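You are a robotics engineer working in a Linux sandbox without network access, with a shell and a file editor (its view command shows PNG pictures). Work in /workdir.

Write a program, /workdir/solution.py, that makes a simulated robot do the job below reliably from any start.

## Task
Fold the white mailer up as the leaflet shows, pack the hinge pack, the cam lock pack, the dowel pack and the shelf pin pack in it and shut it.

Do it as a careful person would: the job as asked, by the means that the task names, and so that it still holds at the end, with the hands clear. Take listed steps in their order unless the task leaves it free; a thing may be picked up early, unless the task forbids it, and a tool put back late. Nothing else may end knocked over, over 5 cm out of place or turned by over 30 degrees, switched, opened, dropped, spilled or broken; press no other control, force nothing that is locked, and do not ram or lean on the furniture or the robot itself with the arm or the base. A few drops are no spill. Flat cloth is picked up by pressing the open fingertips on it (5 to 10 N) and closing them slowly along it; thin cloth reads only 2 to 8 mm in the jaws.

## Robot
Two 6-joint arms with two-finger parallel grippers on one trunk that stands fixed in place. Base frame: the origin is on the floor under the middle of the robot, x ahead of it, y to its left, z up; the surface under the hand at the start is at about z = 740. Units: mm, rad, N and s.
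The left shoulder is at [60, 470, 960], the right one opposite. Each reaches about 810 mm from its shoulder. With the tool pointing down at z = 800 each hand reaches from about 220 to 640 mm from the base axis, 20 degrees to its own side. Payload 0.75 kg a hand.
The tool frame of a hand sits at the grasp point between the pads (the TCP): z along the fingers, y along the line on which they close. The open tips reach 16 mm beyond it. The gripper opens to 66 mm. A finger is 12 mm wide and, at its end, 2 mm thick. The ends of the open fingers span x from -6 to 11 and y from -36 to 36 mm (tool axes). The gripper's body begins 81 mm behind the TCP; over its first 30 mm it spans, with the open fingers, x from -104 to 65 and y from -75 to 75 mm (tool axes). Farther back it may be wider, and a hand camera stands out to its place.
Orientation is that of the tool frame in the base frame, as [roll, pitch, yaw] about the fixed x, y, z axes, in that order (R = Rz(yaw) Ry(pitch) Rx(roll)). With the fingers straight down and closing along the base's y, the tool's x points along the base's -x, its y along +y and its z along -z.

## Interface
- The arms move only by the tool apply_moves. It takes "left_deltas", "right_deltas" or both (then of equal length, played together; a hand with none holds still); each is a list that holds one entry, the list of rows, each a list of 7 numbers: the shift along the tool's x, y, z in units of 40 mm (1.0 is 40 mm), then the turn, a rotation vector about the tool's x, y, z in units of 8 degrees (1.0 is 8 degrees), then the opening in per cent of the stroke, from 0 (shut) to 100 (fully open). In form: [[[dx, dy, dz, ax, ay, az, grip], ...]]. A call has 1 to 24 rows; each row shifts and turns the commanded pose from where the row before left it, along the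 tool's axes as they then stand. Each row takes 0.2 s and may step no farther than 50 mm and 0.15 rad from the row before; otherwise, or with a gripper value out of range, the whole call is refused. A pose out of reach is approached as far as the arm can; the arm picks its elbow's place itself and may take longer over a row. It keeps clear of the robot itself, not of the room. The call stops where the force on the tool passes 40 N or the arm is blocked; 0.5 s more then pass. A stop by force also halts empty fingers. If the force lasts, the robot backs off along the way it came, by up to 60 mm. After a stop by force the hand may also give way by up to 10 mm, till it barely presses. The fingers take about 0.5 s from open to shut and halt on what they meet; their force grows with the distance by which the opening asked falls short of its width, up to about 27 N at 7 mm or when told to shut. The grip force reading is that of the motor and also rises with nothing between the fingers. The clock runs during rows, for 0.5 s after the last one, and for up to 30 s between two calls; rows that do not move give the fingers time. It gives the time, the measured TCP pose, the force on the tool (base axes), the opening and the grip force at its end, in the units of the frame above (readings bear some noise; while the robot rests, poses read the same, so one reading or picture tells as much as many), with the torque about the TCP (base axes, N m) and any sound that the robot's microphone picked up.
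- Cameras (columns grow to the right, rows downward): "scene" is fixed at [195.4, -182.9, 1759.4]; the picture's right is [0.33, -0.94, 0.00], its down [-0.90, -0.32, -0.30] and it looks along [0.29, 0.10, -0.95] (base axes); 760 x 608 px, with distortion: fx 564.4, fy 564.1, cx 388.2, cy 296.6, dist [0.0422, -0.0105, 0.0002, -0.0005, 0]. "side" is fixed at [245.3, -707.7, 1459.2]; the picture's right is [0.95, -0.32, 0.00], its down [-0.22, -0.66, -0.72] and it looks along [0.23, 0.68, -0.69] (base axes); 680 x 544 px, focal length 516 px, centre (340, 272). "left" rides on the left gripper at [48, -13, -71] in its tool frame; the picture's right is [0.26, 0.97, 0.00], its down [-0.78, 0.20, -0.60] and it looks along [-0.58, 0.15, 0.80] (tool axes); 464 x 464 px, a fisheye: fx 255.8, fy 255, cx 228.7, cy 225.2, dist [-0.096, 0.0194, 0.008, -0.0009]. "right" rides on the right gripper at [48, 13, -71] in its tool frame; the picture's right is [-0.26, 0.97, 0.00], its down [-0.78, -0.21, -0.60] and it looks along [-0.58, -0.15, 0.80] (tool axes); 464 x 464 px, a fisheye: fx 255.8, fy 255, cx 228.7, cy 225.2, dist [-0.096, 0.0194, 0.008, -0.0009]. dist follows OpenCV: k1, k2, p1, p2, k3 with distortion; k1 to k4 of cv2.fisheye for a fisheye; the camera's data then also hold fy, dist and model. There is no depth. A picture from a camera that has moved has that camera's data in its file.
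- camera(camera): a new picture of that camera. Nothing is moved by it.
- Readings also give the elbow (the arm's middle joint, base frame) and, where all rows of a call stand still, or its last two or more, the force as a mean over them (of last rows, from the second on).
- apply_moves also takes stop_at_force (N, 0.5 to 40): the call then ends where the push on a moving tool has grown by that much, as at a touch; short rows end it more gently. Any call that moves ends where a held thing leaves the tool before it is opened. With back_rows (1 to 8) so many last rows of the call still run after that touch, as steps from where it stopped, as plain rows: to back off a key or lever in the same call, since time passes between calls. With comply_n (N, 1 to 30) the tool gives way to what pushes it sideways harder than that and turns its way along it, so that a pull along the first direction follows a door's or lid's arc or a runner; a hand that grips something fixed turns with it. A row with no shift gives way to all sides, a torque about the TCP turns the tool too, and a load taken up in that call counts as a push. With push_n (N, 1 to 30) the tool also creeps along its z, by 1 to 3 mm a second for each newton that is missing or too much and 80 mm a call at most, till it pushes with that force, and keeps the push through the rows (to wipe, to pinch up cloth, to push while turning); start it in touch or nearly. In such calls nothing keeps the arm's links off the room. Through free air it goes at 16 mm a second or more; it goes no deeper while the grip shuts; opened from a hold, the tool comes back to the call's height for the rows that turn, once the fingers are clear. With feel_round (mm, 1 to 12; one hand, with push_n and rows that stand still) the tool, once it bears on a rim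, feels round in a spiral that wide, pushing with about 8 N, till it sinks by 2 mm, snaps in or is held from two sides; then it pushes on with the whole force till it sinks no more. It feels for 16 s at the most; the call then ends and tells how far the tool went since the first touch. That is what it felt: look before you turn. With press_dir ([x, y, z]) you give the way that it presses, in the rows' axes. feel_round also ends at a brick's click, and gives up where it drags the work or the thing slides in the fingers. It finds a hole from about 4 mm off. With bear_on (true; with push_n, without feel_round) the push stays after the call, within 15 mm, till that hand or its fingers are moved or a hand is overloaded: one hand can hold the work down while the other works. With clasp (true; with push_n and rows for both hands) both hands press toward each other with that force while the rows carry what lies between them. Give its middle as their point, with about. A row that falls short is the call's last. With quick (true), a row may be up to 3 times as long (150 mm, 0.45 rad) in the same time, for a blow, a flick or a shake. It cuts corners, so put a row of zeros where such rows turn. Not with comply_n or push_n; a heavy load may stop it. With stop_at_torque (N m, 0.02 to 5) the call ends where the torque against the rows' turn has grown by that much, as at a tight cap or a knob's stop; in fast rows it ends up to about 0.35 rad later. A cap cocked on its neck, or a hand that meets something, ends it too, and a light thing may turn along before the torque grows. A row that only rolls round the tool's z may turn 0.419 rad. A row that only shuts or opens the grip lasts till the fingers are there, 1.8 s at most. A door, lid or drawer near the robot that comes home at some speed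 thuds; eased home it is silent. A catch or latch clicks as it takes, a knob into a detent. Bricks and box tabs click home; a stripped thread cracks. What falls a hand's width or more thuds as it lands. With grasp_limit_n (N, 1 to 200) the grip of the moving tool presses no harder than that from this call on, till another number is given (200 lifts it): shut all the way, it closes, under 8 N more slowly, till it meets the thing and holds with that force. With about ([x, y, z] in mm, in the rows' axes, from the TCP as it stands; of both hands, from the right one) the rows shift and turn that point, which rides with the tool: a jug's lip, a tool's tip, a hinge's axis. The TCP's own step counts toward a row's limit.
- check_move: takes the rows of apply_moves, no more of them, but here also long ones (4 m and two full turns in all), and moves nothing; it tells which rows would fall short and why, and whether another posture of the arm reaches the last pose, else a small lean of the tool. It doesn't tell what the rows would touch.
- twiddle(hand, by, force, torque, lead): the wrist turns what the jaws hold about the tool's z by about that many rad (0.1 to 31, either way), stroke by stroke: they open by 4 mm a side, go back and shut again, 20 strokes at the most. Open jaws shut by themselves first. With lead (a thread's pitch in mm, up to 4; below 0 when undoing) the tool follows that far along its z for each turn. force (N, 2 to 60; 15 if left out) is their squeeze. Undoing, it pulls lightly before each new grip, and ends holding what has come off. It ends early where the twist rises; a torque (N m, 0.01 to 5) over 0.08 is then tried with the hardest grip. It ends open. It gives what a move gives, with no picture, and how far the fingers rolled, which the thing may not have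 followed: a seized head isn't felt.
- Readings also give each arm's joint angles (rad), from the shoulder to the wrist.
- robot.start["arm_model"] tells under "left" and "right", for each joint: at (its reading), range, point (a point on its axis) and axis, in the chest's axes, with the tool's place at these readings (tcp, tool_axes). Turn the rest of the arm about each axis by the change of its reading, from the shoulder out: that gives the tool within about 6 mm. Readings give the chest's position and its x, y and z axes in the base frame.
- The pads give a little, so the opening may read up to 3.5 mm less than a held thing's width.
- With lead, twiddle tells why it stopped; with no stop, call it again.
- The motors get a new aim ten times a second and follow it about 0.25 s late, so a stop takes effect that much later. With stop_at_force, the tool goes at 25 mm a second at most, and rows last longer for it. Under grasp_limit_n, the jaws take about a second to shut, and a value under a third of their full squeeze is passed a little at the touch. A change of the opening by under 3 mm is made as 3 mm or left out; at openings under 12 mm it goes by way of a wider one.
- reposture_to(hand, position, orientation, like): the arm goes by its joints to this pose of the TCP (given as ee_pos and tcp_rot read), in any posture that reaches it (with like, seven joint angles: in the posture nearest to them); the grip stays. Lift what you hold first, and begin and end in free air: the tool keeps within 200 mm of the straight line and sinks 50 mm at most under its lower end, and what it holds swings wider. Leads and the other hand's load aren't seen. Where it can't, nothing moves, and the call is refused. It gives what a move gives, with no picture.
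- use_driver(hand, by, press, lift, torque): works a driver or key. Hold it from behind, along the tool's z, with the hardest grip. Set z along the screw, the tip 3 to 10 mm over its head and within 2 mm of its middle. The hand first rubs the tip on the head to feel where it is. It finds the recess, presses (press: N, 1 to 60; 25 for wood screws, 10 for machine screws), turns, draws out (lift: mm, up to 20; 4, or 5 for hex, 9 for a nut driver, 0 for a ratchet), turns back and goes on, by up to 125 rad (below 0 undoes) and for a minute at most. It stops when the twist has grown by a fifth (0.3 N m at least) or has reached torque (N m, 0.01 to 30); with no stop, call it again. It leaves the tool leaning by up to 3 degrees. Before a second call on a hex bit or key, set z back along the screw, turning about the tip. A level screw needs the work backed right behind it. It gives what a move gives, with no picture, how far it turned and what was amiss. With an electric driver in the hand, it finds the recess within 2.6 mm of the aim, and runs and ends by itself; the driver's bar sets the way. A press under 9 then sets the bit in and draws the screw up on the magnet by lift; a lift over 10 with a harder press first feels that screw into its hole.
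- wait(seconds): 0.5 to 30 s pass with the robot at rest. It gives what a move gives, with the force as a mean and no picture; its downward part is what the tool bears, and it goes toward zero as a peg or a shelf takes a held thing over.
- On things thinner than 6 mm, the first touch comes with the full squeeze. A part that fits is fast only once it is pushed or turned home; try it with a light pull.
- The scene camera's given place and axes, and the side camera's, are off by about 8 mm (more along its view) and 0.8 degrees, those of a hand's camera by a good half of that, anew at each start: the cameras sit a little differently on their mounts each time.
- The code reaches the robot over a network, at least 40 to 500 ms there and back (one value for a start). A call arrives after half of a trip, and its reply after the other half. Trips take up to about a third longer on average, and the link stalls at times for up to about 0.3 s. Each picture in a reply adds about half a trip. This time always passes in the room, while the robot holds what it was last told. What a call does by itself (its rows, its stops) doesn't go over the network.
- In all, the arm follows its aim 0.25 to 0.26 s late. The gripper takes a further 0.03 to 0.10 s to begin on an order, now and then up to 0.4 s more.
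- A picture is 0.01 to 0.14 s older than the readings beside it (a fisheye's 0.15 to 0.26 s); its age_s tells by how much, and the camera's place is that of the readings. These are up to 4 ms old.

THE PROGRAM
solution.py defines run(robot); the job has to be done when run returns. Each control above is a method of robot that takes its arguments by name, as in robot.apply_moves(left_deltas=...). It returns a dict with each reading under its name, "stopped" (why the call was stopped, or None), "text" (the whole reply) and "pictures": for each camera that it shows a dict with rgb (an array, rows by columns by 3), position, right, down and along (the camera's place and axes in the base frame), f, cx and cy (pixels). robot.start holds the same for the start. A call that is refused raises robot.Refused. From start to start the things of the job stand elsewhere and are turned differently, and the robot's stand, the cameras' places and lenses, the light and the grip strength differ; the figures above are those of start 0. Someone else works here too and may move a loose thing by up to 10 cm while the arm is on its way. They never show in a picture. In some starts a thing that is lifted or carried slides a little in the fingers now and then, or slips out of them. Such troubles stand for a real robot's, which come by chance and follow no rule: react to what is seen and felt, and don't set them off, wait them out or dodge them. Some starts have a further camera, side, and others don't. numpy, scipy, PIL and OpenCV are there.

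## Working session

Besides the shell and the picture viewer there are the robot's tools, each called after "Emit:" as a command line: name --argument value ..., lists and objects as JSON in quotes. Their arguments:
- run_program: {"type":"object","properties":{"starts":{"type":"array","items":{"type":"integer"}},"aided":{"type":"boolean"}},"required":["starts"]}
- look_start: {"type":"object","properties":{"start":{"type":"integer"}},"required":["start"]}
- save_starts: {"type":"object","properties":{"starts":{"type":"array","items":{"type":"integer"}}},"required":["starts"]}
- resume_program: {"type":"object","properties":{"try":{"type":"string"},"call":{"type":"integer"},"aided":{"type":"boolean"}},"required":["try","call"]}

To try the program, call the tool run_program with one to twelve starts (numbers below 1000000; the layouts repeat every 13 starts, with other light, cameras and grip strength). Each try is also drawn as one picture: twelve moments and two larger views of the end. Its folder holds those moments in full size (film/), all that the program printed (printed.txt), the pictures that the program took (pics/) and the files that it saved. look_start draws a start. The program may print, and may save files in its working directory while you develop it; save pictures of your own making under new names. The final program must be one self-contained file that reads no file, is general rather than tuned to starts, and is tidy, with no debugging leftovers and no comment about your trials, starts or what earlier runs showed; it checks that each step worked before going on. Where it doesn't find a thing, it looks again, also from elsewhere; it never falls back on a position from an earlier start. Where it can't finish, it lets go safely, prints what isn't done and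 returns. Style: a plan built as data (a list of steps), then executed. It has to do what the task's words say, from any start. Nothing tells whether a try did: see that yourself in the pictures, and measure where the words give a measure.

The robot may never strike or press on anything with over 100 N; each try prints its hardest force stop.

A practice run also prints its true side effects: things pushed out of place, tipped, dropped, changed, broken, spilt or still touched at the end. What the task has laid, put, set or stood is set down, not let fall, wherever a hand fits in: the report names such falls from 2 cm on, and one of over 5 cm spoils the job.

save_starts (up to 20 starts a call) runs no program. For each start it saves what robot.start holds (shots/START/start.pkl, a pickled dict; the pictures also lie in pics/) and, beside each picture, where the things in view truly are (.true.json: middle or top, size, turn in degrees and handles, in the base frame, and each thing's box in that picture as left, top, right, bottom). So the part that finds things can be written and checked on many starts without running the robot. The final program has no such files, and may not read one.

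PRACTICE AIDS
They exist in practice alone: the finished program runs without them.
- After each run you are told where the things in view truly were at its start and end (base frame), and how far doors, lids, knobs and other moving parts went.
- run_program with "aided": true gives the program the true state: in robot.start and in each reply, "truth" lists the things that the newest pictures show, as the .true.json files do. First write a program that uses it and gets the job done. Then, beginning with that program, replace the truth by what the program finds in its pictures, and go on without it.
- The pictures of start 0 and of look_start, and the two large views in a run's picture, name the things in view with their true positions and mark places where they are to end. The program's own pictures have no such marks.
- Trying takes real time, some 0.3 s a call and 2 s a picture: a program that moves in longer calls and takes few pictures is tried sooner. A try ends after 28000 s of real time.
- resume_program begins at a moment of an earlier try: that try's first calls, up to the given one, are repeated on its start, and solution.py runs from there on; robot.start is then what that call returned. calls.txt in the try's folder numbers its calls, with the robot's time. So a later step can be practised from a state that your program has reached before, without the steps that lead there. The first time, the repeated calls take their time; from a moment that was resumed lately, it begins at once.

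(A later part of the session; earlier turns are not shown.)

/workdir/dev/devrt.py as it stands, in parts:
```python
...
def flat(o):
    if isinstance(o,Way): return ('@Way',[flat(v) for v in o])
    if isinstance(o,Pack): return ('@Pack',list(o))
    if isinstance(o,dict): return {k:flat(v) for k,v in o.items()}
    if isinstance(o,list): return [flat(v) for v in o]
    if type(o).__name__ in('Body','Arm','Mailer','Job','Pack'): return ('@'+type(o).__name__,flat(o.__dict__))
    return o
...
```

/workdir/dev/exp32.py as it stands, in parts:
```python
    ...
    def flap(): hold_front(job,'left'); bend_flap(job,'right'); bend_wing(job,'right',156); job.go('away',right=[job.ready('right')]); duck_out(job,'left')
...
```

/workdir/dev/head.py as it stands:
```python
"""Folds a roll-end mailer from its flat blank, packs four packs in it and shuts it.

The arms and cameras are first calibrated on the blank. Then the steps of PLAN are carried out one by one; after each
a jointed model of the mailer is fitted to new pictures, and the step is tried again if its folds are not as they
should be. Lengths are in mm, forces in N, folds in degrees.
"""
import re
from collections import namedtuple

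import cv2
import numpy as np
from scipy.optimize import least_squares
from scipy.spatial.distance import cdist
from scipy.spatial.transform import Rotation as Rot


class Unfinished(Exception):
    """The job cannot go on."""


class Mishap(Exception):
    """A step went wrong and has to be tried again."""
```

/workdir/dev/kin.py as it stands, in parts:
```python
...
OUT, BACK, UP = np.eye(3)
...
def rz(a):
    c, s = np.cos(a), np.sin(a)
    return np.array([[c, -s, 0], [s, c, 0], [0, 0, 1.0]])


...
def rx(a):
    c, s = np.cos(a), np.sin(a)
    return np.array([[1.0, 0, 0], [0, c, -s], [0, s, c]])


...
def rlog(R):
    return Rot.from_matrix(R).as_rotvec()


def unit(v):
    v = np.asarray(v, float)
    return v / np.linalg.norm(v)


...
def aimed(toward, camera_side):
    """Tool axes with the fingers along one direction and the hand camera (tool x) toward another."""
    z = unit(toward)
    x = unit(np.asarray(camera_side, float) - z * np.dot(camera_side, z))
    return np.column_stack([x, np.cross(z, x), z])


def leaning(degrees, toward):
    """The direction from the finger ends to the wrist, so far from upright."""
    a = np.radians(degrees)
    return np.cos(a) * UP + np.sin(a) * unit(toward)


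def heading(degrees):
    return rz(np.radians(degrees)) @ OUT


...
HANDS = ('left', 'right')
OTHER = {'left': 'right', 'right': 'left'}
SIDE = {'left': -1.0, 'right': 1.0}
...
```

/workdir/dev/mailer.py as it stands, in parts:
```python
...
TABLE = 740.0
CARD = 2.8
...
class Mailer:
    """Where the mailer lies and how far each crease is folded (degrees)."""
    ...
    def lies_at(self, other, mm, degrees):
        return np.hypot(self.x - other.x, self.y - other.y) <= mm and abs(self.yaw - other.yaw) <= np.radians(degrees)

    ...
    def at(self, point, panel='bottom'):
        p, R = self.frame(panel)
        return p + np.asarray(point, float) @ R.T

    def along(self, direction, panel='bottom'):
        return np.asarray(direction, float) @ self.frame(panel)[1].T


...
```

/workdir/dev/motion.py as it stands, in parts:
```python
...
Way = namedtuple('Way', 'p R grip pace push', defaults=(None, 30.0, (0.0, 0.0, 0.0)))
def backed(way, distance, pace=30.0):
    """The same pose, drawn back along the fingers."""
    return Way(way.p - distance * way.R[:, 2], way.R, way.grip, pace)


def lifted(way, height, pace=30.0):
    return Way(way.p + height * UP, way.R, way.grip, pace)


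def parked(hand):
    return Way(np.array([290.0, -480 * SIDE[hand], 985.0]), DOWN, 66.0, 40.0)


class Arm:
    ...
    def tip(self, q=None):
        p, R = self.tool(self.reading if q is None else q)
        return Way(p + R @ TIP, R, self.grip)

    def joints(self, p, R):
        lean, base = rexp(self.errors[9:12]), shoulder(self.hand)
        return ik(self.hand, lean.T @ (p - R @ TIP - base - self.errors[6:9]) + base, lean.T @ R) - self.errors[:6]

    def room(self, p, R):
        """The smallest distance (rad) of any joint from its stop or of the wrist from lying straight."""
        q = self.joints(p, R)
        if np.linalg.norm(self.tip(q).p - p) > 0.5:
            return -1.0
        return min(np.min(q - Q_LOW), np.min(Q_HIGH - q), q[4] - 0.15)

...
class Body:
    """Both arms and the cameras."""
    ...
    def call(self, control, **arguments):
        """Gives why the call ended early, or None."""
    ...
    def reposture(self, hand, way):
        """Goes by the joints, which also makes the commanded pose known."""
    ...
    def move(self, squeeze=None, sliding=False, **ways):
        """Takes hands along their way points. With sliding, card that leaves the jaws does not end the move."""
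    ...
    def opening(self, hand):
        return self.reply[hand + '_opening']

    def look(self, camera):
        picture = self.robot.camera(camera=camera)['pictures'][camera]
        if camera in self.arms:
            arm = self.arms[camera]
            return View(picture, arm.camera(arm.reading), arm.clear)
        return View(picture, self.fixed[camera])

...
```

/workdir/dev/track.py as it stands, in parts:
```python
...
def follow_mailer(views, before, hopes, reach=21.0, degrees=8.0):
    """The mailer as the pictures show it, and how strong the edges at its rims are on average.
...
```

```bash
cd /workdir/dev; sed -i 's/^import re$/import re/; s/^from collections import namedtuple$/from collections import namedtuple\nfrom contextlib import suppress/' head.py
cat > job.py <<'E'
# ---------------------------------------------------------------- working round the mailer
CHISEL = np.array([(x, y, 0) for x in (-5.0, 5.0) for y in (0.0, 2.0)])
ASKEW, SQUARE = Mailer(350, 0, np.radians(-104)), Mailer(370, 0, np.radians(-90))


class Side:
    """The mailer as one hand sees it: x outward on that hand's side, y toward the lid, z above the table."""

    def __init__(self, mailer, hand):
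        self.origin = np.array([mailer.x, mailer.y, TABLE])
        self.axes = rz(mailer.yaw) @ np.diag([SIDE[hand], 1.0, 1.0])

    def way(self, point, wrist, camera, grip=0.0, finger=None, pace=30.0, press=None, force=0.0):
        """Brings the finger ends, or the end of the finger on one side, to a point. With press, it is the
        corner that leads in that direction, and the hand pushes that way with the force."""
        R = aimed(-self.axes @ np.asarray(wrist, float), self.axes @ np.asarray(camera, float))
        p, push = self.origin + self.axes @ np.asarray(point, float), np.zeros(3)
        signs = (1, -1) if finger is None else (np.sign(R[:, 1] @ self.axes @ np.asarray(finger, float)),)
        if finger is not None:
            p = p - R[:, 1] * signs[0] * grip / 2
        if press is not None:
            direction = self.axes @ unit(press)
            p = p - direction * max(np.max(CHISEL * [1, s, 1] @ R.T @ direction) for s in signs)
            push = force * direction
        return Way(p, R, grip, pace, push)

    def spatula(self, point, elevation, turn, pace=10.0, press=None, force=0.0):
        """The lower finger of the open hand, held flat."""
        wrist = leaning(90 - elevation, heading(turn))
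        return self.way(point, wrist, np.cross(wrist, UP), 60.0, -UP, pace, press, force)


def on_panel(panel, folds, x, y, face=-1.0):
    """A point on a panel's outer (-1) or inner (1) face as a hand's side sees it, and the direction into the card."""
    shape = Mailer(0, 0, 0, folds)
    return shape.at((x, y, face * CARD / 2), panel) - TABLE * UP, shape.along(UP, panel)


class Job:
    """What is known of the mailer and the packs, and the moves that all steps share."""

    def __init__(self, robot):
        self.body, self.mailer, self.attempt = Body(robot), None, 0
        self.packs, self.stowed = {}, {}

    def side(self, hand):
        return Side(self.mailer, hand)

    def fold(self, name):
        return self.mailer.folds[name]

    def go(self, doing, **moves):
        try:
            self.body.move(**moves)
        except Mishap as mishap:
            raise Mishap('%s: %s' % (doing, mishap)) from None

    def follow(self, doing, hand, ways):
        """Goes from way point to way point against an unknown load, making up for what the arm gives."""
        arm = self.body.arms[hand]
        try:
            for way in ways:
                self.go(doing, sliding=True, **{hand: [way]})
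                arm.trim = np.clip(arm.trim + 0.7 * (arm.aim - arm.reading), -0.04, 0.04)
        finally:
            arm.trim = np.zeros(6)

    def dwell(self, seconds):
        self.body.call('wait', seconds=seconds)

    def here(self, hand):
        arm = self.body.arms[hand]
        return arm.tip(arm.aim)

    def ready(self, hand):
        """Beside the mailer, where the hand camera sees it."""
        if self.mailer and self.mailer.lies_at(SQUARE, 130, 25):
            way = self.side(hand).way((250, -30, 150), leaning(36, (1, -0.15, 0)), (0.3, -1, 0), None, pace=40)
            if self.body.arms[hand].room(way.p, way.R) > 0.05:
                return way
        return parked(hand)

    def toward(self, hand, way):
        """The way to a pose; a wrist that has far to turn does so beside the mailer."""
        arm = self.body.arms[hand]
        if np.max(np.abs(arm.joints(way.p, way.R) - arm.aim)[3:]) < 1.3:
            return [way]
        return self.away(hand, self.here(hand))[:1] + [way._replace(p=self.ready(hand).p, pace=40), way]

    def travel(self, hand, way):
        """The way to a pose above the table, over everything that lies on it."""
        now = self.here(hand)
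        if np.linalg.norm(now.p - way.p) < 40 and np.linalg.norm(rlog(now.R.T @ way.R)) < 0.6:
            return [way]
        return [lifted(now, max(TABLE + 120 - now.p[2], 0)), lifted(way, max(TABLE + 120 - way.p[2], 0), 40), way]

    def away(self, hand, way):
        ready = self.ready(hand)
        return [ready._replace(R=way.R), ready]

    def hold(self, hand, point, wrist, camera=-BACK, force=20.0, above=10.0, grip=0.0, level=CARD):
        """Pins the card to the table with the finger ends."""
        on, now = self.side(hand).way((*point, level), wrist, camera, grip, pace=5, press=-UP), self.here(hand)
        if np.any(self.body.arms[hand].push):
            way_in = [now, backed(now, 10, 10), lifted(backed(now, 10), 50), lifted(on, 60)]
        else:
            way_in = self.toward(hand, backed(on, 120, 40))
        self.go('hold', **{hand: way_in + [lifted(on, above), on, on._replace(push=-UP * force / 2), on._replace(push=-UP * force)]})

    def let_go(self, hand):
        on = self.here(hand)
        self.go('let go', **{hand: [on, backed(on, 10, 10), backed(on, 120)] + self.away(hand, on)})

    def retreat(self):
        """Lets go of everything and draws both hands back."""
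        for hand in HANDS:
            with suppress(Mishap):
                self.go('let go', squeeze=200, **{hand: [self.here(hand)._replace(grip=min(self.body.opening(hand) + 24, 66.0))] * 3})
        for hand in HANDS:
            on = self.here(hand)
            for way in (backed(on, 20, 10), backed(on, 90), *self.away(hand, on)):
                with suppress(Mishap):
                    self.go('draw back', **{hand: [way]})
            self.body.reposture(hand, self.ready(hand))

    def observe(self, hopes=None):
        """Looks at the mailer from above and from both sides. hopes: the folds that have been worked on. Gives the pictures."""
        hopes = {**({'lid': self.fold('lid')} if self.fold('back') > 20 else {}), **(hopes or {})}
        for stand, reach, degrees in ((self.ready, 21, 8), (parked, 120, 40), (self.ready, 21, 8)):
            self.go('look', **{hand: [stand(hand)._replace(grip=66.0)] * 3 for hand in HANDS})
            views = [self.body.look(camera) for camera in ('scene',) + HANDS]
            mailer, clarity = follow_mailer(views, self.mailer, hopes, reach, degrees)
            if clarity >= LEAST_CLARITY:
                self.mailer = mailer
                if stand is not parked:
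                    break
        else:
            raise Unfinished('the mailer cannot be made out')
        for hand, arm in self.body.arms.items():
            if arm.lost:
                self.body.reposture(hand, self.ready(hand))
        return views

E
cat > steps.py <<'E'
# ---------------------------------------------------------------- moving the mailer
def slide_blank(job, goal):
    """Drags the flat blank along the table under the fingers of both hands."""
    start, ways = job.mailer, {}
    count = int(max(np.hypot(goal.x - start.x, goal.y - start.y), 150 * abs(goal.yaw - start.yaw)) / 8) + 1
    poses = [Mailer(*pose) for pose in np.linspace((start.x, start.y, start.yaw), (goal.x, goal.y, goal.yaw), count + 1)]
    for hand in HANDS:
        R = aimed((0.1, 0.25 * SIDE[hand], -1), (-1, 0, 0))
        points = np.array([pose.at((125 * SIDE[hand], 48, CARD / 2 + 1)) for pose in poses])
        drag = np.gradient(points, axis=0)
        drag *= 1.6 / np.linalg.norm(drag, axis=1, keepdims=True)
        path = [Way(p, R, 0.0, 20.0, pull - 3 * UP) for p, pull in zip(points, drag)]
        ways[hand] = [lifted(path[0], 100, 40), lifted(path[0], 10), lifted(path[0], 0, 5), path[0]._replace(push=-3 * UP),
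                      *path, path[-1], path[-1]]
    job.go('over the blank', **{hand: path[:2] for hand, path in ways.items()})
    job.go('slide', **{hand: path[2:] for hand, path in ways.items()})
    job.mailer = Mailer(goal.x, goal.y, goal.yaw, start.folds)
    job.go('off the blank', **{hand: [lifted(path[-1], 0), lifted(path[-1], 10, 10), lifted(path[-1], 100)] for hand, path in ways.items()})


def front_grip(side, x, grip=0.0, wall=86.0, pivot=56.6, tilt=0.0, rise=0.0, pace=10.0, force=0.0):
    """The jaws round the upright front wall, with the mailer tilted up about a line across it."""
    turn, line = rx(-np.radians(tilt)), pivot * BACK
    point = on_panel('front', {'front': wall}, x, -56.6 - 36, 0.0)[0] + rise * UP
    way = side.way(line + turn @ (point - line), turn @ leaning(90 - wall, -BACK), -OUT, grip, None, pace)
    return way._replace(push=-force * UP)


def under_flap(side, x):
    """The way to the front wall beneath the overhanging tuck flap."""
    return [side.way((x, y, z), leaning(lean, -BACK), -heading(turn), 32.0, pace=pace)
            for y, z, lean, turn, pace in ((-80, 80, 22, 12, 40), (-62, 76, 24, 12, 12), (-57, 48, 16, 7, 12))]


def pinch_front(job, hand, x, wall=86.0):
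    side, locked = job.side(hand), job.fold('right inner') > 45
    around = front_grip(side, x, 32.0 if locked else 44.0, wall, pace=12)
    way_in = under_flap(side, x) if locked else [lifted(around, 70, 40)]
    job.go('pinch the front wall', **{hand: job.toward(hand, way_in[0]) + way_in[1:] + [around]
                                      + [around._replace(grip=20.0)] * 2 + [around._replace(grip=0.0)] * 3})


def hold_front(job, hand, x=35.0):
    """Pinches the front wall and bears down on it."""
    pinch_front(job, hand, x, 92.0)
    job.go('bear down', **{hand: [front_grip(job.side(hand), x, wall=92.0, force=force) for force in (7, 14)]})


def off_front(job, hand):
    side, on, locked = job.side(hand), job.here(hand), job.fold('right inner') > 45
    off = on._replace(grip=32.0 if locked else 40.0)
    way_out = under_flap(side, (on.p - side.origin) @ side.axes[:, 0])[::-1] if locked else [lifted(off, 60, 20)]
    job.go('off the front wall', **{hand: [on, on._replace(grip=14.0), off, off] + way_out
                                    + (job.away(hand, way_out[-1]) if locked else [job.ready(hand)])})


def lift_front(job, hand, pivot, degrees, x=24.0):
    """Lifts the mailer by its pinched front wall, so that a finger can get under its flaps. Gives the way down again."""
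    side = job.side(hand)
    arc = [front_grip(side, x, pivot=pivot, tilt=tilt, pace=12) for tilt in np.linspace(0, degrees, 4)[1:]]
    job.go('lift the mailer', **{hand: arc})
    return arc[-2::-1] + [front_grip(side, x, rise=8), front_grip(side, x, pace=3)]


def shift_mailer(job, goal, hand='left'):
    pinch_front(job, hand, 24.0)
    job.mailer = Mailer(goal.x, goal.y, goal.yaw, job.mailer.folds)
    job.go('set the mailer down', **{hand: lift_front(job, hand, 56.6, 5)})
    off_front(job, hand)


def bring_mailer(job, goal):
    """Moves the mailer to where the hands can work on it, unless it lies there."""
    for _ in range(4):
        if job.mailer.lies_at(goal, 17, 7):
            return
        (slide_blank if job.fold('front') < 70 else shift_mailer)(job, goal)
        job.observe()
    raise Mishap('the mailer would not move to its place')


# ---------------------------------------------------------------- folding the tray
def catch_ear(job, hand, hover):
    """Bends a flat front ear up so that it keeps a gap beneath it: one finger presses on the wall beside it,
    the other closes on its cut edge, hovering just above the table, and the hand tilts about the first."""
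    side = job.side(hand)

    def way(degrees, width=66.0, grip=66.0, push=0.0, pace=8.0):
        return side.way((85, -79, CARD), leaning(-degrees, OUT), -BACK, width, -OUT, pace, -UP, push)._replace(grip=grip)

    for level in np.degrees((hover + np.array([0, 0.8, 1.6]) - CARD) / 66):
        job.go('over the ear', **{hand: [lifted(way(level), 60, 40), lifted(way(level), 8), way(level, pace=4),
                                         way(level, push=7), way(level, push=14)]})
        if job.body.reply[hand + '_torque'] @ np.cross(side.axes @ OUT, UP) <= 0:
            break
        job.go('off the table', **{hand: [way(level), lifted(way(level), 8)]})
    job.go('close on the ear', squeeze=6, **{hand: [way(level, 62, 52, 14)] + [way(level, 59, 52, 14)] * 4})
    width = job.body.opening(hand)
    job.go('tilt', sliding=True, **{hand: [way(8, width, 52, 14, 6), way(32, width - 1, 50, 14, 12)]})
    job.go('off the ear', squeeze=200, sliding=True, **{
        hand: [way(32, width, 58, 4), way(32), way(32), lifted(way(16), 25, 20), lifted(way(0), 60)]})


def raise_front(job, hand):
    """Slips a finger under an ear and on under the front wall, and lifts that."""
    ear, other = hand + ' front ear', OTHER[hand]
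    for hover in (0.6, 0.0, 1.2):
        if job.fold(ear) < 8:
            catch_ear(job, hand, hover)
            job.observe({ear: 16})
    if job.fold(ear) < 8:
        raise Mishap('an ear could not be lifted off the table')
    side = job.side(hand)

    def sweep(angle, pace, force):
        point, normal = on_panel('front', {'front': angle}, 76, -103.6)
        return side.spatula(point, 35, 10, pace, normal, force)

    job.hold(other, (104, -20), leaning(25, OUT), force=15)
    job.go('under the ear', **{hand: [side.spatula((x, -101.6, z), 35, 10, pace) for x, z, pace in (
        (175, 50, 35), (158, 9, 15), (150, 5, 6), (130, 4, 6), (76, 4, 7))]})
    job.hold(other, (-40, -32), leaning(30, (1, 0.5, 0)), above=25)
    job.go('lift the front wall', **{hand: [sweep(a, 8, 6) for a in (15, 30, 45, 60, 75, 88, 94, 94)]})
    job.go('ease off', **{hand: [sweep(75, 12, 3), sweep(55, 12, 0), sweep(40, 12, 0), backed(sweep(40, 12, 0), 90, 20), job.ready(hand)]})
    job.let_go(other)


def straighten_ear(job, hand):
    """One finger holds the front wall upright while the other bends its ear back."""
    side = job.side(hand)

    def fork(y, turn, pace=8):
        return side.way((66, y, 39), UP, np.cross(heading(turn), UP), 66.0, -heading(turn), pace)

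    job.go('astride the ear', **{hand: [lifted(fork(-108, 42), 60, 40), fork(-108, 42, 12)]})
    job.go('twist', **{hand: [fork(-85, 36), fork(-68, 16), fork(-67, -4, 12)]})
    job.dwell(4)
    job.go('untwist', **{hand: [fork(-68, 16, 16), fork(-85, 30, 12), fork(-104, 36, 12), lifted(fork(-104, 36), 50)]})


def set_front(job, hand):
    """Bends the front wall so far over that it springs back to upright."""
    side, wrist, upto = job.side(hand), leaning(25, OUT), 140 + 3 * job.attempt

    def over(angle, force, pace=8):
        point, normal = on_panel('front', {'front': angle}, 28, -56.6 - 47)
        return side.way(point, wrist, -OUT, pace=pace, press=normal, force=force)

    job.hold(OTHER[hand], (35, 24), leaning(28, OUT), -OUT, 22)
    if job.fold(hand + ' front ear') > 3 and job.fold('front') < 65:
        straighten_ear(job, hand)
    before = side.way((28, -114, 34), wrist, -OUT, pace=12)
    job.go('before the front wall', **{hand: [lifted(before, 50), before]})
    job.go('push it over', **{hand: [side.way((28, -68, 42), wrist, -OUT, pace=8, press=BACK, force=5), over(105, 7), over(120, 7)]})
    job.go('push it over', **{hand: [over(130, 7), over(upto, 7)]})
    job.dwell(12)
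    job.go('ease off', **{hand: [over(a, 0, 12) for a in (120, 100, 80)] + [backed(over(80, 0), 60), job.ready(hand)]})
    job.let_go(OTHER[hand])


def raise_back(job, hand):
    """Lifts the back wall by the lid and bends it so far over that it springs back to upright."""
    side, other, first = job.side(hand), OTHER[hand], 45

    def sweep(angle, pace, force):
        point, normal = on_panel('lid', {'back': angle, 'lid': 4.0 * force}, 60, np.interp(angle, (60, 120), (236, 216)))
        return side.spatula(point, np.interp(angle, (5, 60, 100, 140), (33, 15, 15, 30)),
                            np.interp(angle, (10, 80, 140), (12, 25, 10)), pace, normal, force)

    if job.fold('back') < 22:
        pinch_front(job, other, 24.0)
        way_down = lift_front(job, other, 277, 22)
        job.go('under the lid', **{hand: [side.spatula((x, y, z), 33, 12, pace) for x, y, z, pace in (
            (140, 250, 70, 40), (105, 240, 6, 15), (62, 234, 4, 8))]})
        job.go('set the mailer down', **{other: way_down})
        off_front(job, other)
        job.hold(other, (0, -15), leaning(14, (1, -0.7, 0)), BACK, 26)
        for part in ((10, 20, 30), (45, 60), (75, 86)):
            job.go('lift the back wall', **{hand: [sweep(a, 16, 2.2) for a in part]})
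        job.go('ease off', **{hand: [sweep(a, 25, 0) for a in (75, 60, 45, 36)]})
        job.let_go(other)
    else:
        first = min(job.fold('back') - 12, 45)
        job.go('behind the lid', **{hand: [backed(sweep(first, 20, 0), 130, 40), sweep(first, 20, 0)]})
    job.hold(other, (178, 5), leaning(27, OUT), -OUT, 20, grip=60.0)
    job.go('push it over', **{hand: [sweep(a, 16, np.interp(a, (45, 90), (0, 2.4))) for a in (first, 45, 60, 75, 90, 105, 120, 133, 145)]})
    job.dwell(12)
    job.go('ease off', **{hand: [sweep(a, 25, 0) for a in (135, 120, 105, 90, 76)] + [backed(sweep(76, 20, 0), 110, 30), job.ready(hand)]})
    job.let_go(other)


def turn_ear(job, hand, wall):
    side, name, now = job.side(hand), 'right %s ear' % wall, job.fold('%s %s ear' % (hand, wall))
    end, turns = {'back': (1, (0, -10, -15, -15, -8, -8)), 'front': (-1, (-8, -8, -4, 0, 3, 3))}[wall]

    def behind(angle, force, pace=9):
        height, lean, turn, camera = (np.interp(angle, (-24, 10, 45, 75, 100, 132), values) for values in (
            (24, 24, 24, 24, 22, 15), (50, 50, 54, 54, 54, 54), turns, (225, 255, 255, 270, 270, 270)))
        point, normal = on_panel(name, {wall: 85, name: angle}, 95 + 40, end * (56.6 + height))
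        return side.way(point, leaning(lean, heading(turn)), heading(camera), pace=pace, press=normal, force=force)

    first = behind(min(now - 12, -26), 0, 20)
    job.go('turn an ear in', **{hand: job.toward(hand, backed(first, 70, 40)) + [first]
                                + [behind(a, 2.4) for a in (0, 25, 50, 75, 100, 116, 132 + 3 * job.attempt)]})
    job.dwell(6)
    job.go('ease off', **{hand: [behind(a, 0, 16) for a in (110, 85, 60)] + [backed(behind(60, 0), 70)]})


def turn_ears(job, hand):
    job.hold(OTHER[hand], (25, -8), leaning(13, (1, -0.8, 0)), BACK)
    for wall in ('back', 'front'):
        if job.fold('%s %s ear' % (hand, wall)) < 72:
            turn_ear(job, hand, wall)
    job.go('away', **{hand: [job.ready(hand)]})
    job.let_go(OTHER[hand])


def raise_side(job, hand):
    """Lifts a side flap off the table. The other hand is left holding the front wall upright."""
    side, other = job.side(hand), OTHER[hand]
    upright = [front_grip(job.side(other), 52.0, wall=91, force=force) for force in (0, 6, 12)]

    def sweep(angle, pace, force):
        point, normal = on_panel('right outer', {'right outer': angle}, 200, -30)
        return side.spatula(point, 33, 0, pace, normal, force)

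    pinch_front(job, other, 52.0)
    if job.fold(hand + ' outer') > 36:
        job.go('bear down', **{other: upright})
        return
    way_down = lift_front(job, other, 56.6, 10, 52.0)
    job.go('under the side flap', **{hand: [side.spatula((x, -38, z), 33, 0, pace) for x, z, pace in ((260, 70, 40), (240, 5, 15), (200, 3, 8))]})
    job.go('set the mailer down', **{other: way_down + upright})
    job.go('lift the side flap', **{hand: [sweep(a, 12, 3) for a in (15, 30, 45, 60, 75, 92)]})
    job.dwell(4)
    job.go('ease off', **{hand: [sweep(a, 20, 0) for a in (75, 60, 40)] + [backed(sweep(40, 20, 0), 40, 20), job.ready(hand)]})


def roll_over(job, hand):
    """The inner finger takes the side flap up and over the ears."""
    side = job.side(hand)

    def over(outer, apex, reach, lean, force, grip=50.0, stroke=0.0):
        top = min(0.75 * apex, 86)
        folds = {'right outer': outer, 'right top': top, 'right inner': apex - top}
        point, normal = on_panel('right inner', folds, 164.4 + reach, -8)
        way = side.way(point, leaning(lean, OUT) - 0.2 * BACK, BACK, grip, -OUT, 6, normal, force)
        return way._replace(push=way.push + side.axes @ Mailer(0, 0, 0, folds).along(OUT, 'right inner') * stroke)

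    behind = over(26, 0, 40, 12, 0)._replace(pace=20)
    job.go('behind the side flap', **{hand: job.toward(hand, lifted(behind, 70)) + [behind]})
    job.go('roll', **{hand: [over(48, 0, 36, 14, 0), over(70, 5, 32, 16, 1.5), over(90, 15, 28, 18, 4)]})
    job.go('roll', **{hand: [over(90, 40, 24, 18, 6), over(90, 65, 22, 18, 7, stroke=1), over(90, 90, 24, 16, 7, 46, 3)]})


def push_lid_back(job, hand):
    """Stands the back wall up, so that the side flap passes it."""
    side = job.side(hand)
    job.go('push the lid back', **{hand: [side.way((60, y, z), leaning(35, OUT), -BACK, pace=pace) for y, z, pace in (
        (110, 250, 30), (110, 200, 20), (75, 200, 10), (30, 200, 6))]})
    job.go('off the lid', **{hand: [side.way((60, 90, z), leaning(35, OUT), -BACK, pace=pace) for z, pace in ((200, 10), (260, 20))]
                             + [job.ready(hand)]})


def latch_side(job, hand):
    """The jaws squeeze the rolled wall shut and stroke it down till its tabs click home."""
    side, clicks = job.side(hand), job.body.clicks

    def astride(z, grip, width, force=0.0, lean=0.0):
        return side.way((100.5 - width / 2, -8, z), leaning(lean, OUT) - 0.2 * BACK, BACK, grip, pace=5)._replace(push=-force * UP)

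    def squeeze(z):
        return [astride(z, 34, 34), astride(z, 26, 26), astride(z, 0, 20), astride(z, 0, 14)] + [astride(z, 0, 10)] * 4

    def on_top(z, force=0.0, pace=5.0):
        return side.way((93.5, -8, z), leaning(14, -BACK), -OUT, pace=pace, press=-UP, force=force)

    job.go('down the inner wall', **{hand: [astride(46, 42, 42, 5, 8), astride(30, 42, 42, 4, 2), astride(18, 42, 42, 2)]
                                     + [astride(13, 42, 42)] * 2})
    job.go('squeeze', sliding=True, **{hand: squeeze(13)})
    if job.body.opening(hand) > 11.5:
        job.go('squeeze', sliding=True, **{hand: [astride(13, 34, 26)] * 2 + squeeze(7)})
    for top in (13, 34):
        if top > 13:
            job.go('up the wall', sliding=True, **{hand: [astride(top, 22, 16)] + [astride(top, 0, 10)] * 4})
        job.go('stroke', squeeze=7, sliding=True, **{
            hand: [astride(top, 0, 10)] * 2 + [astride(top - 2, 0, 10, 5), astride(8, 0, 10, 9)] + [astride(4, 0, 10, 9)] * 2})
        job.go('open', squeeze=200, sliding=True, **{hand: [astride(6, 22, 16)] * 3})
        if job.body.clicks > clicks:
            break
    else:
        job.go('off the wall', **{hand: [astride(7, 66, 60)] * 3 + [backed(astride(7, 66, 60), 100, 10)]})
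        raise Mishap('the tabs did not click')
    job.go('off the wall', **{hand: [astride(7, 36, 22)] * 2 + [backed(astride(7, 36, 22), 80, 15)]})
    job.go('press the wall home', **{hand: [on_top(100, pace=20), on_top(75, pace=20), on_top(63)]
                                     + [on_top(61.5, force) for force in (6, 12, 18, 22, 22)]})
    job.go('away', **{hand: [on_top(62), on_top(72), on_top(120, pace=30), job.ready(hand)]})


def roll_side(job, hand):
    other = OTHER[hand]
    raise_side(job, hand)
    roll_over(job, hand)
    off_front(job, other)
    if job.fold(other + ' inner') < 45:
        push_lid_back(job, other)
    latch_side(job, hand)

E
grep -n "lid off\|'lid'\| lid " ../runs/064_start8/log.txt | head -4 | cut -c1-200
```

```text
97:199 lid | r [ 59.8  34.7 201.6] e[-0.2  4.7  1.6] F[-3.7  6.4 -0.3] o0  M[370.0, 1.0, 741.0] -90.0 t0 fw=88 lbe=90 lfe=90 liw=22 low=90 lwt=72 lid=10 rlw=1
98:200 lid off | r [251.1 -27.3 153.7] e[1.1 2.7 3.7] F[-1.9  3.1 -0.1] o0  M[370.0, 1.0, 741.0] -90.0 t0 bw=87 fw=88 lbe=90 lfe=90 liw=22 low=90 lwt=72 lid=9
```

```bash
cd /workdir; ls -la . dev old/dev_v1; wc -l dev/*.py; cat dev/head.py dev/kin.py
```

```text
.:
total 108
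drwxr-xr-x  9 agent agent  4096 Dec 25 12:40 .
drwxr-xr-x 22 root  root   4096 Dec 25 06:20 ..
drwxr-xr-x  2 agent agent  4096 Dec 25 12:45 dev
drwxr-xr-x  3 agent agent  4096 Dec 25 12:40 old
drwxr-xr-x  2 agent agent  4096 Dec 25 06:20 pics
drwxr-xr-x 67 agent agent  4096 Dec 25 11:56 runs
drwxr-xr-x 35 agent agent  4096 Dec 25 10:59 shots
-rw-r--r--  1 agent agent 73722 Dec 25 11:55 solution.py
drwxr-xr-x  3 agent agent  4096 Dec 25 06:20 start0
drwxr-xr-x  2 agent agent  4096 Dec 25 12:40 tmp

dev:
total 160
drwxr-xr-x 2 agent agent  4096 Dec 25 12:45 .
drwxr-xr-x 9 agent agent  4096 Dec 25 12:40 ..
-rw-r--r-- 1 agent agent   281 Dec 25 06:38 base.py
-rw-r--r-- 1 agent agent   710 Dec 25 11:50 build.py
-rw-r--r-- 1 agent agent  5400 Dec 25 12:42 calib.py
-rw-r--r-- 1 agent agent  2942 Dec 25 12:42 cam.py
-rw-r--r-- 1 agent agent  7522 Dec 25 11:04 carry.py
-rw-r--r-- 1 agent agent  5216 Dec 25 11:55 devrt.py
-rw-r--r-- 1 agent agent  6333 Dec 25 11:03 dry.py
-rw-r--r-- 1 agent agent   405 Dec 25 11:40 exp31.py
-rw-r--r-- 1 agent agent  1672 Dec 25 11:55 exp32.py
-rw-r--r-- 1 agent agent   771 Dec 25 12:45 head.py
-rw-r--r-- 1 agent agent  6796 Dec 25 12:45 job.py
-rw-r--r-- 1 agent agent  3969 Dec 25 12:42 kin.py
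-rw-r--r-- 1 agent agent  5548 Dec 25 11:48 lid.py
-rw-r--r-- 1 agent agent  4592 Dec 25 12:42 mailer.py
-rw-r--r-- 1 agent agent  9399 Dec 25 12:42 motion.py
-rw-r--r-- 1 agent agent  3750 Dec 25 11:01 packs.py
-rw-r--r-- 1 agent agent   600 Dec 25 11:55 pr.py
-rw-r--r-- 1 agent agent   759 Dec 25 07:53 show.py
-rw-r--r-- 1 agent agent 16573 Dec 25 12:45 steps.py
-rw-r--r-- 1 agent agent 10729 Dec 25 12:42 track.py
-rw-r--r-- 1 agent agent   700 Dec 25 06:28 view.py
-rw-r--r-- 1 agent agent  6547 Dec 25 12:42 vision.py

old/dev_v1:
total 276
drwxr-xr-x 2 agent agent  4096 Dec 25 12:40 .
drwxr-xr-x 3 agent agent  4096 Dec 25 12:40 ..
-rw-r--r-- 1 agent agent   281 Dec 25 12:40 base.py
-rw-r--r-- 1 agent agent   710 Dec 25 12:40 build.py
-rw-r--r-- 1 agent agent  4967 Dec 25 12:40 calib.py
-rw-r--r-- 1 agent agent  2334 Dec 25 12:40 cam.py
-rw-r--r-- 1 agent agent  7522 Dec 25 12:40 carry.py
-rw-r--r-- 1 agent agent  5216 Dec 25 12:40 devrt.py
-rw-r--r-- 1 agent agent  6333 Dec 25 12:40 dry.py
-rw-r--r-- 1 agent agent   991 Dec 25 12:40 exp1.py
-rw-r--r-- 1 agent agent   199 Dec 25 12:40 exp10.py
-rw-r--r-- 1 agent agent  1292 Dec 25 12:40 exp11.py
-rw-r--r-- 1 agent agent  1807 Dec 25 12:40 exp12.py
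-rw-r--r-- 1 agent agent  1805 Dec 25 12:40 exp13.py
-rw-r--r-- 1 agent agent   293 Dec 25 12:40 exp14.py
-rw-r--r-- 1 agent agent  1668 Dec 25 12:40 exp15.py
-rw-r--r-- 1 agent agent  1534 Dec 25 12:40 exp16.py
-rw-r--r-- 1 agent agent   220 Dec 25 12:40 exp17.py
-rw-r--r-- 1 agent agent   387 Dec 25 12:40 exp18.py
-rw-r--r-- 1 agent agent  1116 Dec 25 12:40 exp19.py
-rw-r--r-- 1 agent agent   896 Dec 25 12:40 exp2.py
-rw-r--r-- 1 agent agent   301 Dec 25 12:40 exp20.py
-rw-r--r-- 1 agent agent   294 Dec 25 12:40 exp21.py
-rw-r--r-- 1 agent agent   457 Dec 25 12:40 exp22.py
-rw-r--r-- 1 agent agent   324 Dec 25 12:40 exp23.py
-rw-r--r-- 1 agent agent   392 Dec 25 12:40 exp24.py
-rw-r--r-- 1 agent agent   351 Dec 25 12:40 exp25.py
-rw-r--r-- 1 agent agent   678 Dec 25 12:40 exp26.py
-rw-r--r-- 1 agent agent   662 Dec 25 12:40 exp27.py
-rw-r--r-- 1 agent agent   762 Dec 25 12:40 exp28.py
-rw-r--r-- 1 agent agent   562 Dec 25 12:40 exp29.py
-rw-r--r-- 1 agent agent   988 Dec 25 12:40 exp3.py
-rw-r--r-- 1 agent agent   398 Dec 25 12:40 exp30.py
-rw-r--r-- 1 agent agent   405 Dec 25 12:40 exp31.py
-rw-r--r-- 1 agent agent  1672 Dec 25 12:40 exp32.py
-rw-r--r-- 1 agent agent  1682 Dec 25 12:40 exp4.py
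-rw-r--r-- 1 agent agent  1435 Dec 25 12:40 exp5.py
-rw-r--r-- 1 agent agent  1406 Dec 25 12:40 exp6.py
-rw-r--r-- 1 agent agent  1997 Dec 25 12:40 exp7.py
-rw-r--r-- 1 agent agent   487 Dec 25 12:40 exp8.py
-rw-r--r-- 1 agent agent   408 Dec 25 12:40 exp9.py
-rw-r--r-- 1 agent agent  3464 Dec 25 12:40 fit0.py
-rw-r--r-- 1 agent agent  3142 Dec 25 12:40 kin.py
-rw-r--r-- 1 agent agent  5548 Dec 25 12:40 lid.py
-rw-r--r-- 1 agent agent  4429 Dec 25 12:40 mailer.py
-rw-r--r-- 1 agent agent  1657 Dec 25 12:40 mot0.py
-rw-r--r-- 1 agent agent  9257 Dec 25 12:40 motion.py
-rw-r--r-- 1 agent agent  3750 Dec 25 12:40 packs.py
-rw-r--r-- 1 agent agent   600 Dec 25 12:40 pr.py
-rw-r--r-- 1 agent agent   759 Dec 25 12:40 show.py
-rw-r--r-- 1 agent agent 18999 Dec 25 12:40 steps.py
-rw-r--r-- 1 agent agent 10510 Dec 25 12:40 track.py
-rw-r--r-- 1 agent agent   700 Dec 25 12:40 view.py
-rw-r--r-- 1 agent agent  7046 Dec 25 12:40 vision.py
     5 dev/base.py
    10 dev/build.py
   112 dev/calib.py
    60 dev/cam.py
   155 dev/carry.py
    86 dev/devrt.py
    98 dev/dry.py
     8 dev/exp31.py
    22 dev/exp32.py
    24 dev/head.py
   143 dev/job.py
   127 dev/kin.py
   110 dev/lid.py
    92 dev/mailer.py
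   181 dev/motion.py
    62 dev/packs.py
    10 dev/pr.py
    12 dev/show.py
   308 dev/steps.py
   185 dev/track.py
    11 dev/view.py
   115 dev/vision.py
  1936 total
"""Folds a roll-end mailer from its flat blank, packs four packs in it and shuts it.

The arms and cameras are first calibrated on the blank. Then the steps of PLAN are carried out one by one; after each
a jointed model of the mailer is fitted to new pictures, and the step is tried again if its folds are not as they
should be. Lengths are in mm, forces in N, folds in degrees.
"""
import re
from collections import namedtuple
from contextlib import suppress

import cv2
import numpy as np
from scipy.optimize import least_squares
from scipy.spatial.distance import cdist
from scipy.spatial.transform import Rotation as Rot


class Unfinished(Exception):
    """The job cannot go on."""


class Mishap(Exception):
    """A step went wrong and has to be tried again."""

# ---------------------------------------------------------------- geometry
OUT, BACK, UP = np.eye(3)
DOWN = np.diag([-1.0, 1.0, -1.0])


def rz(a):
    c, s = np.cos(a), np.sin(a)
    return np.array([[c, -s, 0], [s, c, 0], [0, 0, 1.0]])


def ry(a):
    c, s = np.cos(a), np.sin(a)
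    return np.array([[c, 0, s], [0, 1.0, 0], [-s, 0, c]])


def rx(a):
    c, s = np.cos(a), np.sin(a)
    return np.array([[1.0, 0, 0], [0, c, -s], [0, s, c]])


def rexp(v):
    return cv2.Rodrigues(np.array(v, float))[0]


def rlog(R):
    return Rot.from_matrix(R).as_rotvec()


def unit(v):
    v = np.asarray(v, float)
    return v / np.linalg.norm(v)


def nudged(pose, x):
    """A pose, shifted by the first three numbers and turned by the next three."""
    return pose[0] + x[:3], rexp(x[3:6]) @ pose[1]


def pose_gap(a, b):
    return np.r_[a[0] - b[0], rlog(a[1] @ b[1].T)]


def aimed(toward, camera_side):
    """Tool axes with the fingers along one direction and the hand camera (tool x) toward another."""
    z = unit(toward)
    x = unit(np.asarray(camera_side, float) - z * np.dot(camera_side, z))
    return np.column_stack([x, np.cross(z, x), z])


def leaning(degrees, toward):
    """The direction from the finger ends to the wrist, so far from upright."""
    a = np.radians(degrees)
    return np.cos(a) * UP + np.sin(a) * unit(toward)


def heading(degrees):
    return rz(np.radians(degrees)) @ OUT


# ---------------------------------------------------------------- the arms' joints
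HANDS = ('left', 'right')
OTHER = {'left': 'right', 'right': 'left'}
SIDE = {'left': -1.0, 'right': 1.0}
UPPER_ARM = np.array([59.6, 0.0, 300.0])
FOREARM, HAND = 300.0, 199.8
Q_LOW = np.array([-3.054, -1.815, 0.035, -3.054, -1.832, -3.054])
Q_HIGH = np.array([3.054, 1.221, 3.106, 3.054, 2.199, 3.054])


def shoulder(hand):
    return np.array([60.0, -470.0 * SIDE[hand], 960.0])


def chain(hand, q):
    """Points on the six joint axes, the axes, and the tool's pose."""
    s = SIDE[hand]
    R1 = rz(s * q[0])
    R2 = R1 @ ry(q[1])
    R3 = R2 @ ry(q[2])
    R4 = R3 @ rz(s * q[3])
    R5 = R4 @ ry(q[4])
    R6 = R5 @ rz(s * q[5])
    S = shoulder(hand)
    E = S + R2 @ UPPER_ARM
    W = E + R3[:, 2] * FOREARM
    points = np.array([S, S, E, W, W, W])
    axes = np.array([s * R1[:, 2], R1[:, 1], R1[:, 1], s * R3[:, 2], R4[:, 1], s * R5[:, 2]])
    return points, axes, W + R6[:, 2] * HAND, R6


def fk(hand, q):
    return chain(hand, q)[2:]


def weight_torques(hand, q):
    """About how hard the arm's own weight loads each joint (N m)."""
    points, axes, p, R = chain(hand, q)
    S, E, W = points[[0, 2, 3]]
    torques = np.zeros(6)
    for mass, middle, joints in ((0.8, S + 0.7 * (E - S), 2), (0.75, E + 0.55 * (W - E), 4), (1.0, p + R @ [-12, 0, -110], 6)):
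        torques[:joints] += np.sum(axes * np.cross(middle - points, [0, 0, -0.00981 * mass]), 1)[:joints]
    return torques


def ik(hand, p, R):
    """Elbow-up, wrist-down joint angles for a tool pose (the nearest ones if it is out of reach)."""
    s = SIDE[hand]
    w = np.asarray(p, float) - R[:, 2] * HAND - shoulder(hand)
    azimuth = np.arctan2(w[1], w[0])
    r, d = np.hypot(w[0], w[1]), np.linalg.norm(w)
    a, bend = np.linalg.norm(UPPER_ARM), np.arctan2(UPPER_ARM[0], UPPER_ARM[2])
    elbow = np.arccos(np.clip((d * d - a * a - FOREARM ** 2) / (2 * a * FOREARM), -1, 1))
    lift = np.arctan2(r, w[2]) - np.arctan2(FOREARM * np.sin(elbow), a + FOREARM * np.cos(elbow)) - bend
    elbow += bend
    M = (rz(azimuth) @ ry(lift + elbow)).T @ R
    return np.array([s * azimuth, lift, elbow, s * np.arctan2(M[1, 2], M[0, 2]),
                     np.arccos(np.clip(M[2, 2], -1, 1)), s * np.arctan2(M[2, 1], -M[2, 0])])


def joints_of(reply, hand):
    return np.delete(np.array(reply[hand + '_joint angles'], float), 2)


def pose_of(reply, hand):
    return (np.array(reply[hand + '_ee_pos'], float),
            Rot.from_euler('xyz', reply[hand + '_tcp_rot']).as_matrix())
```

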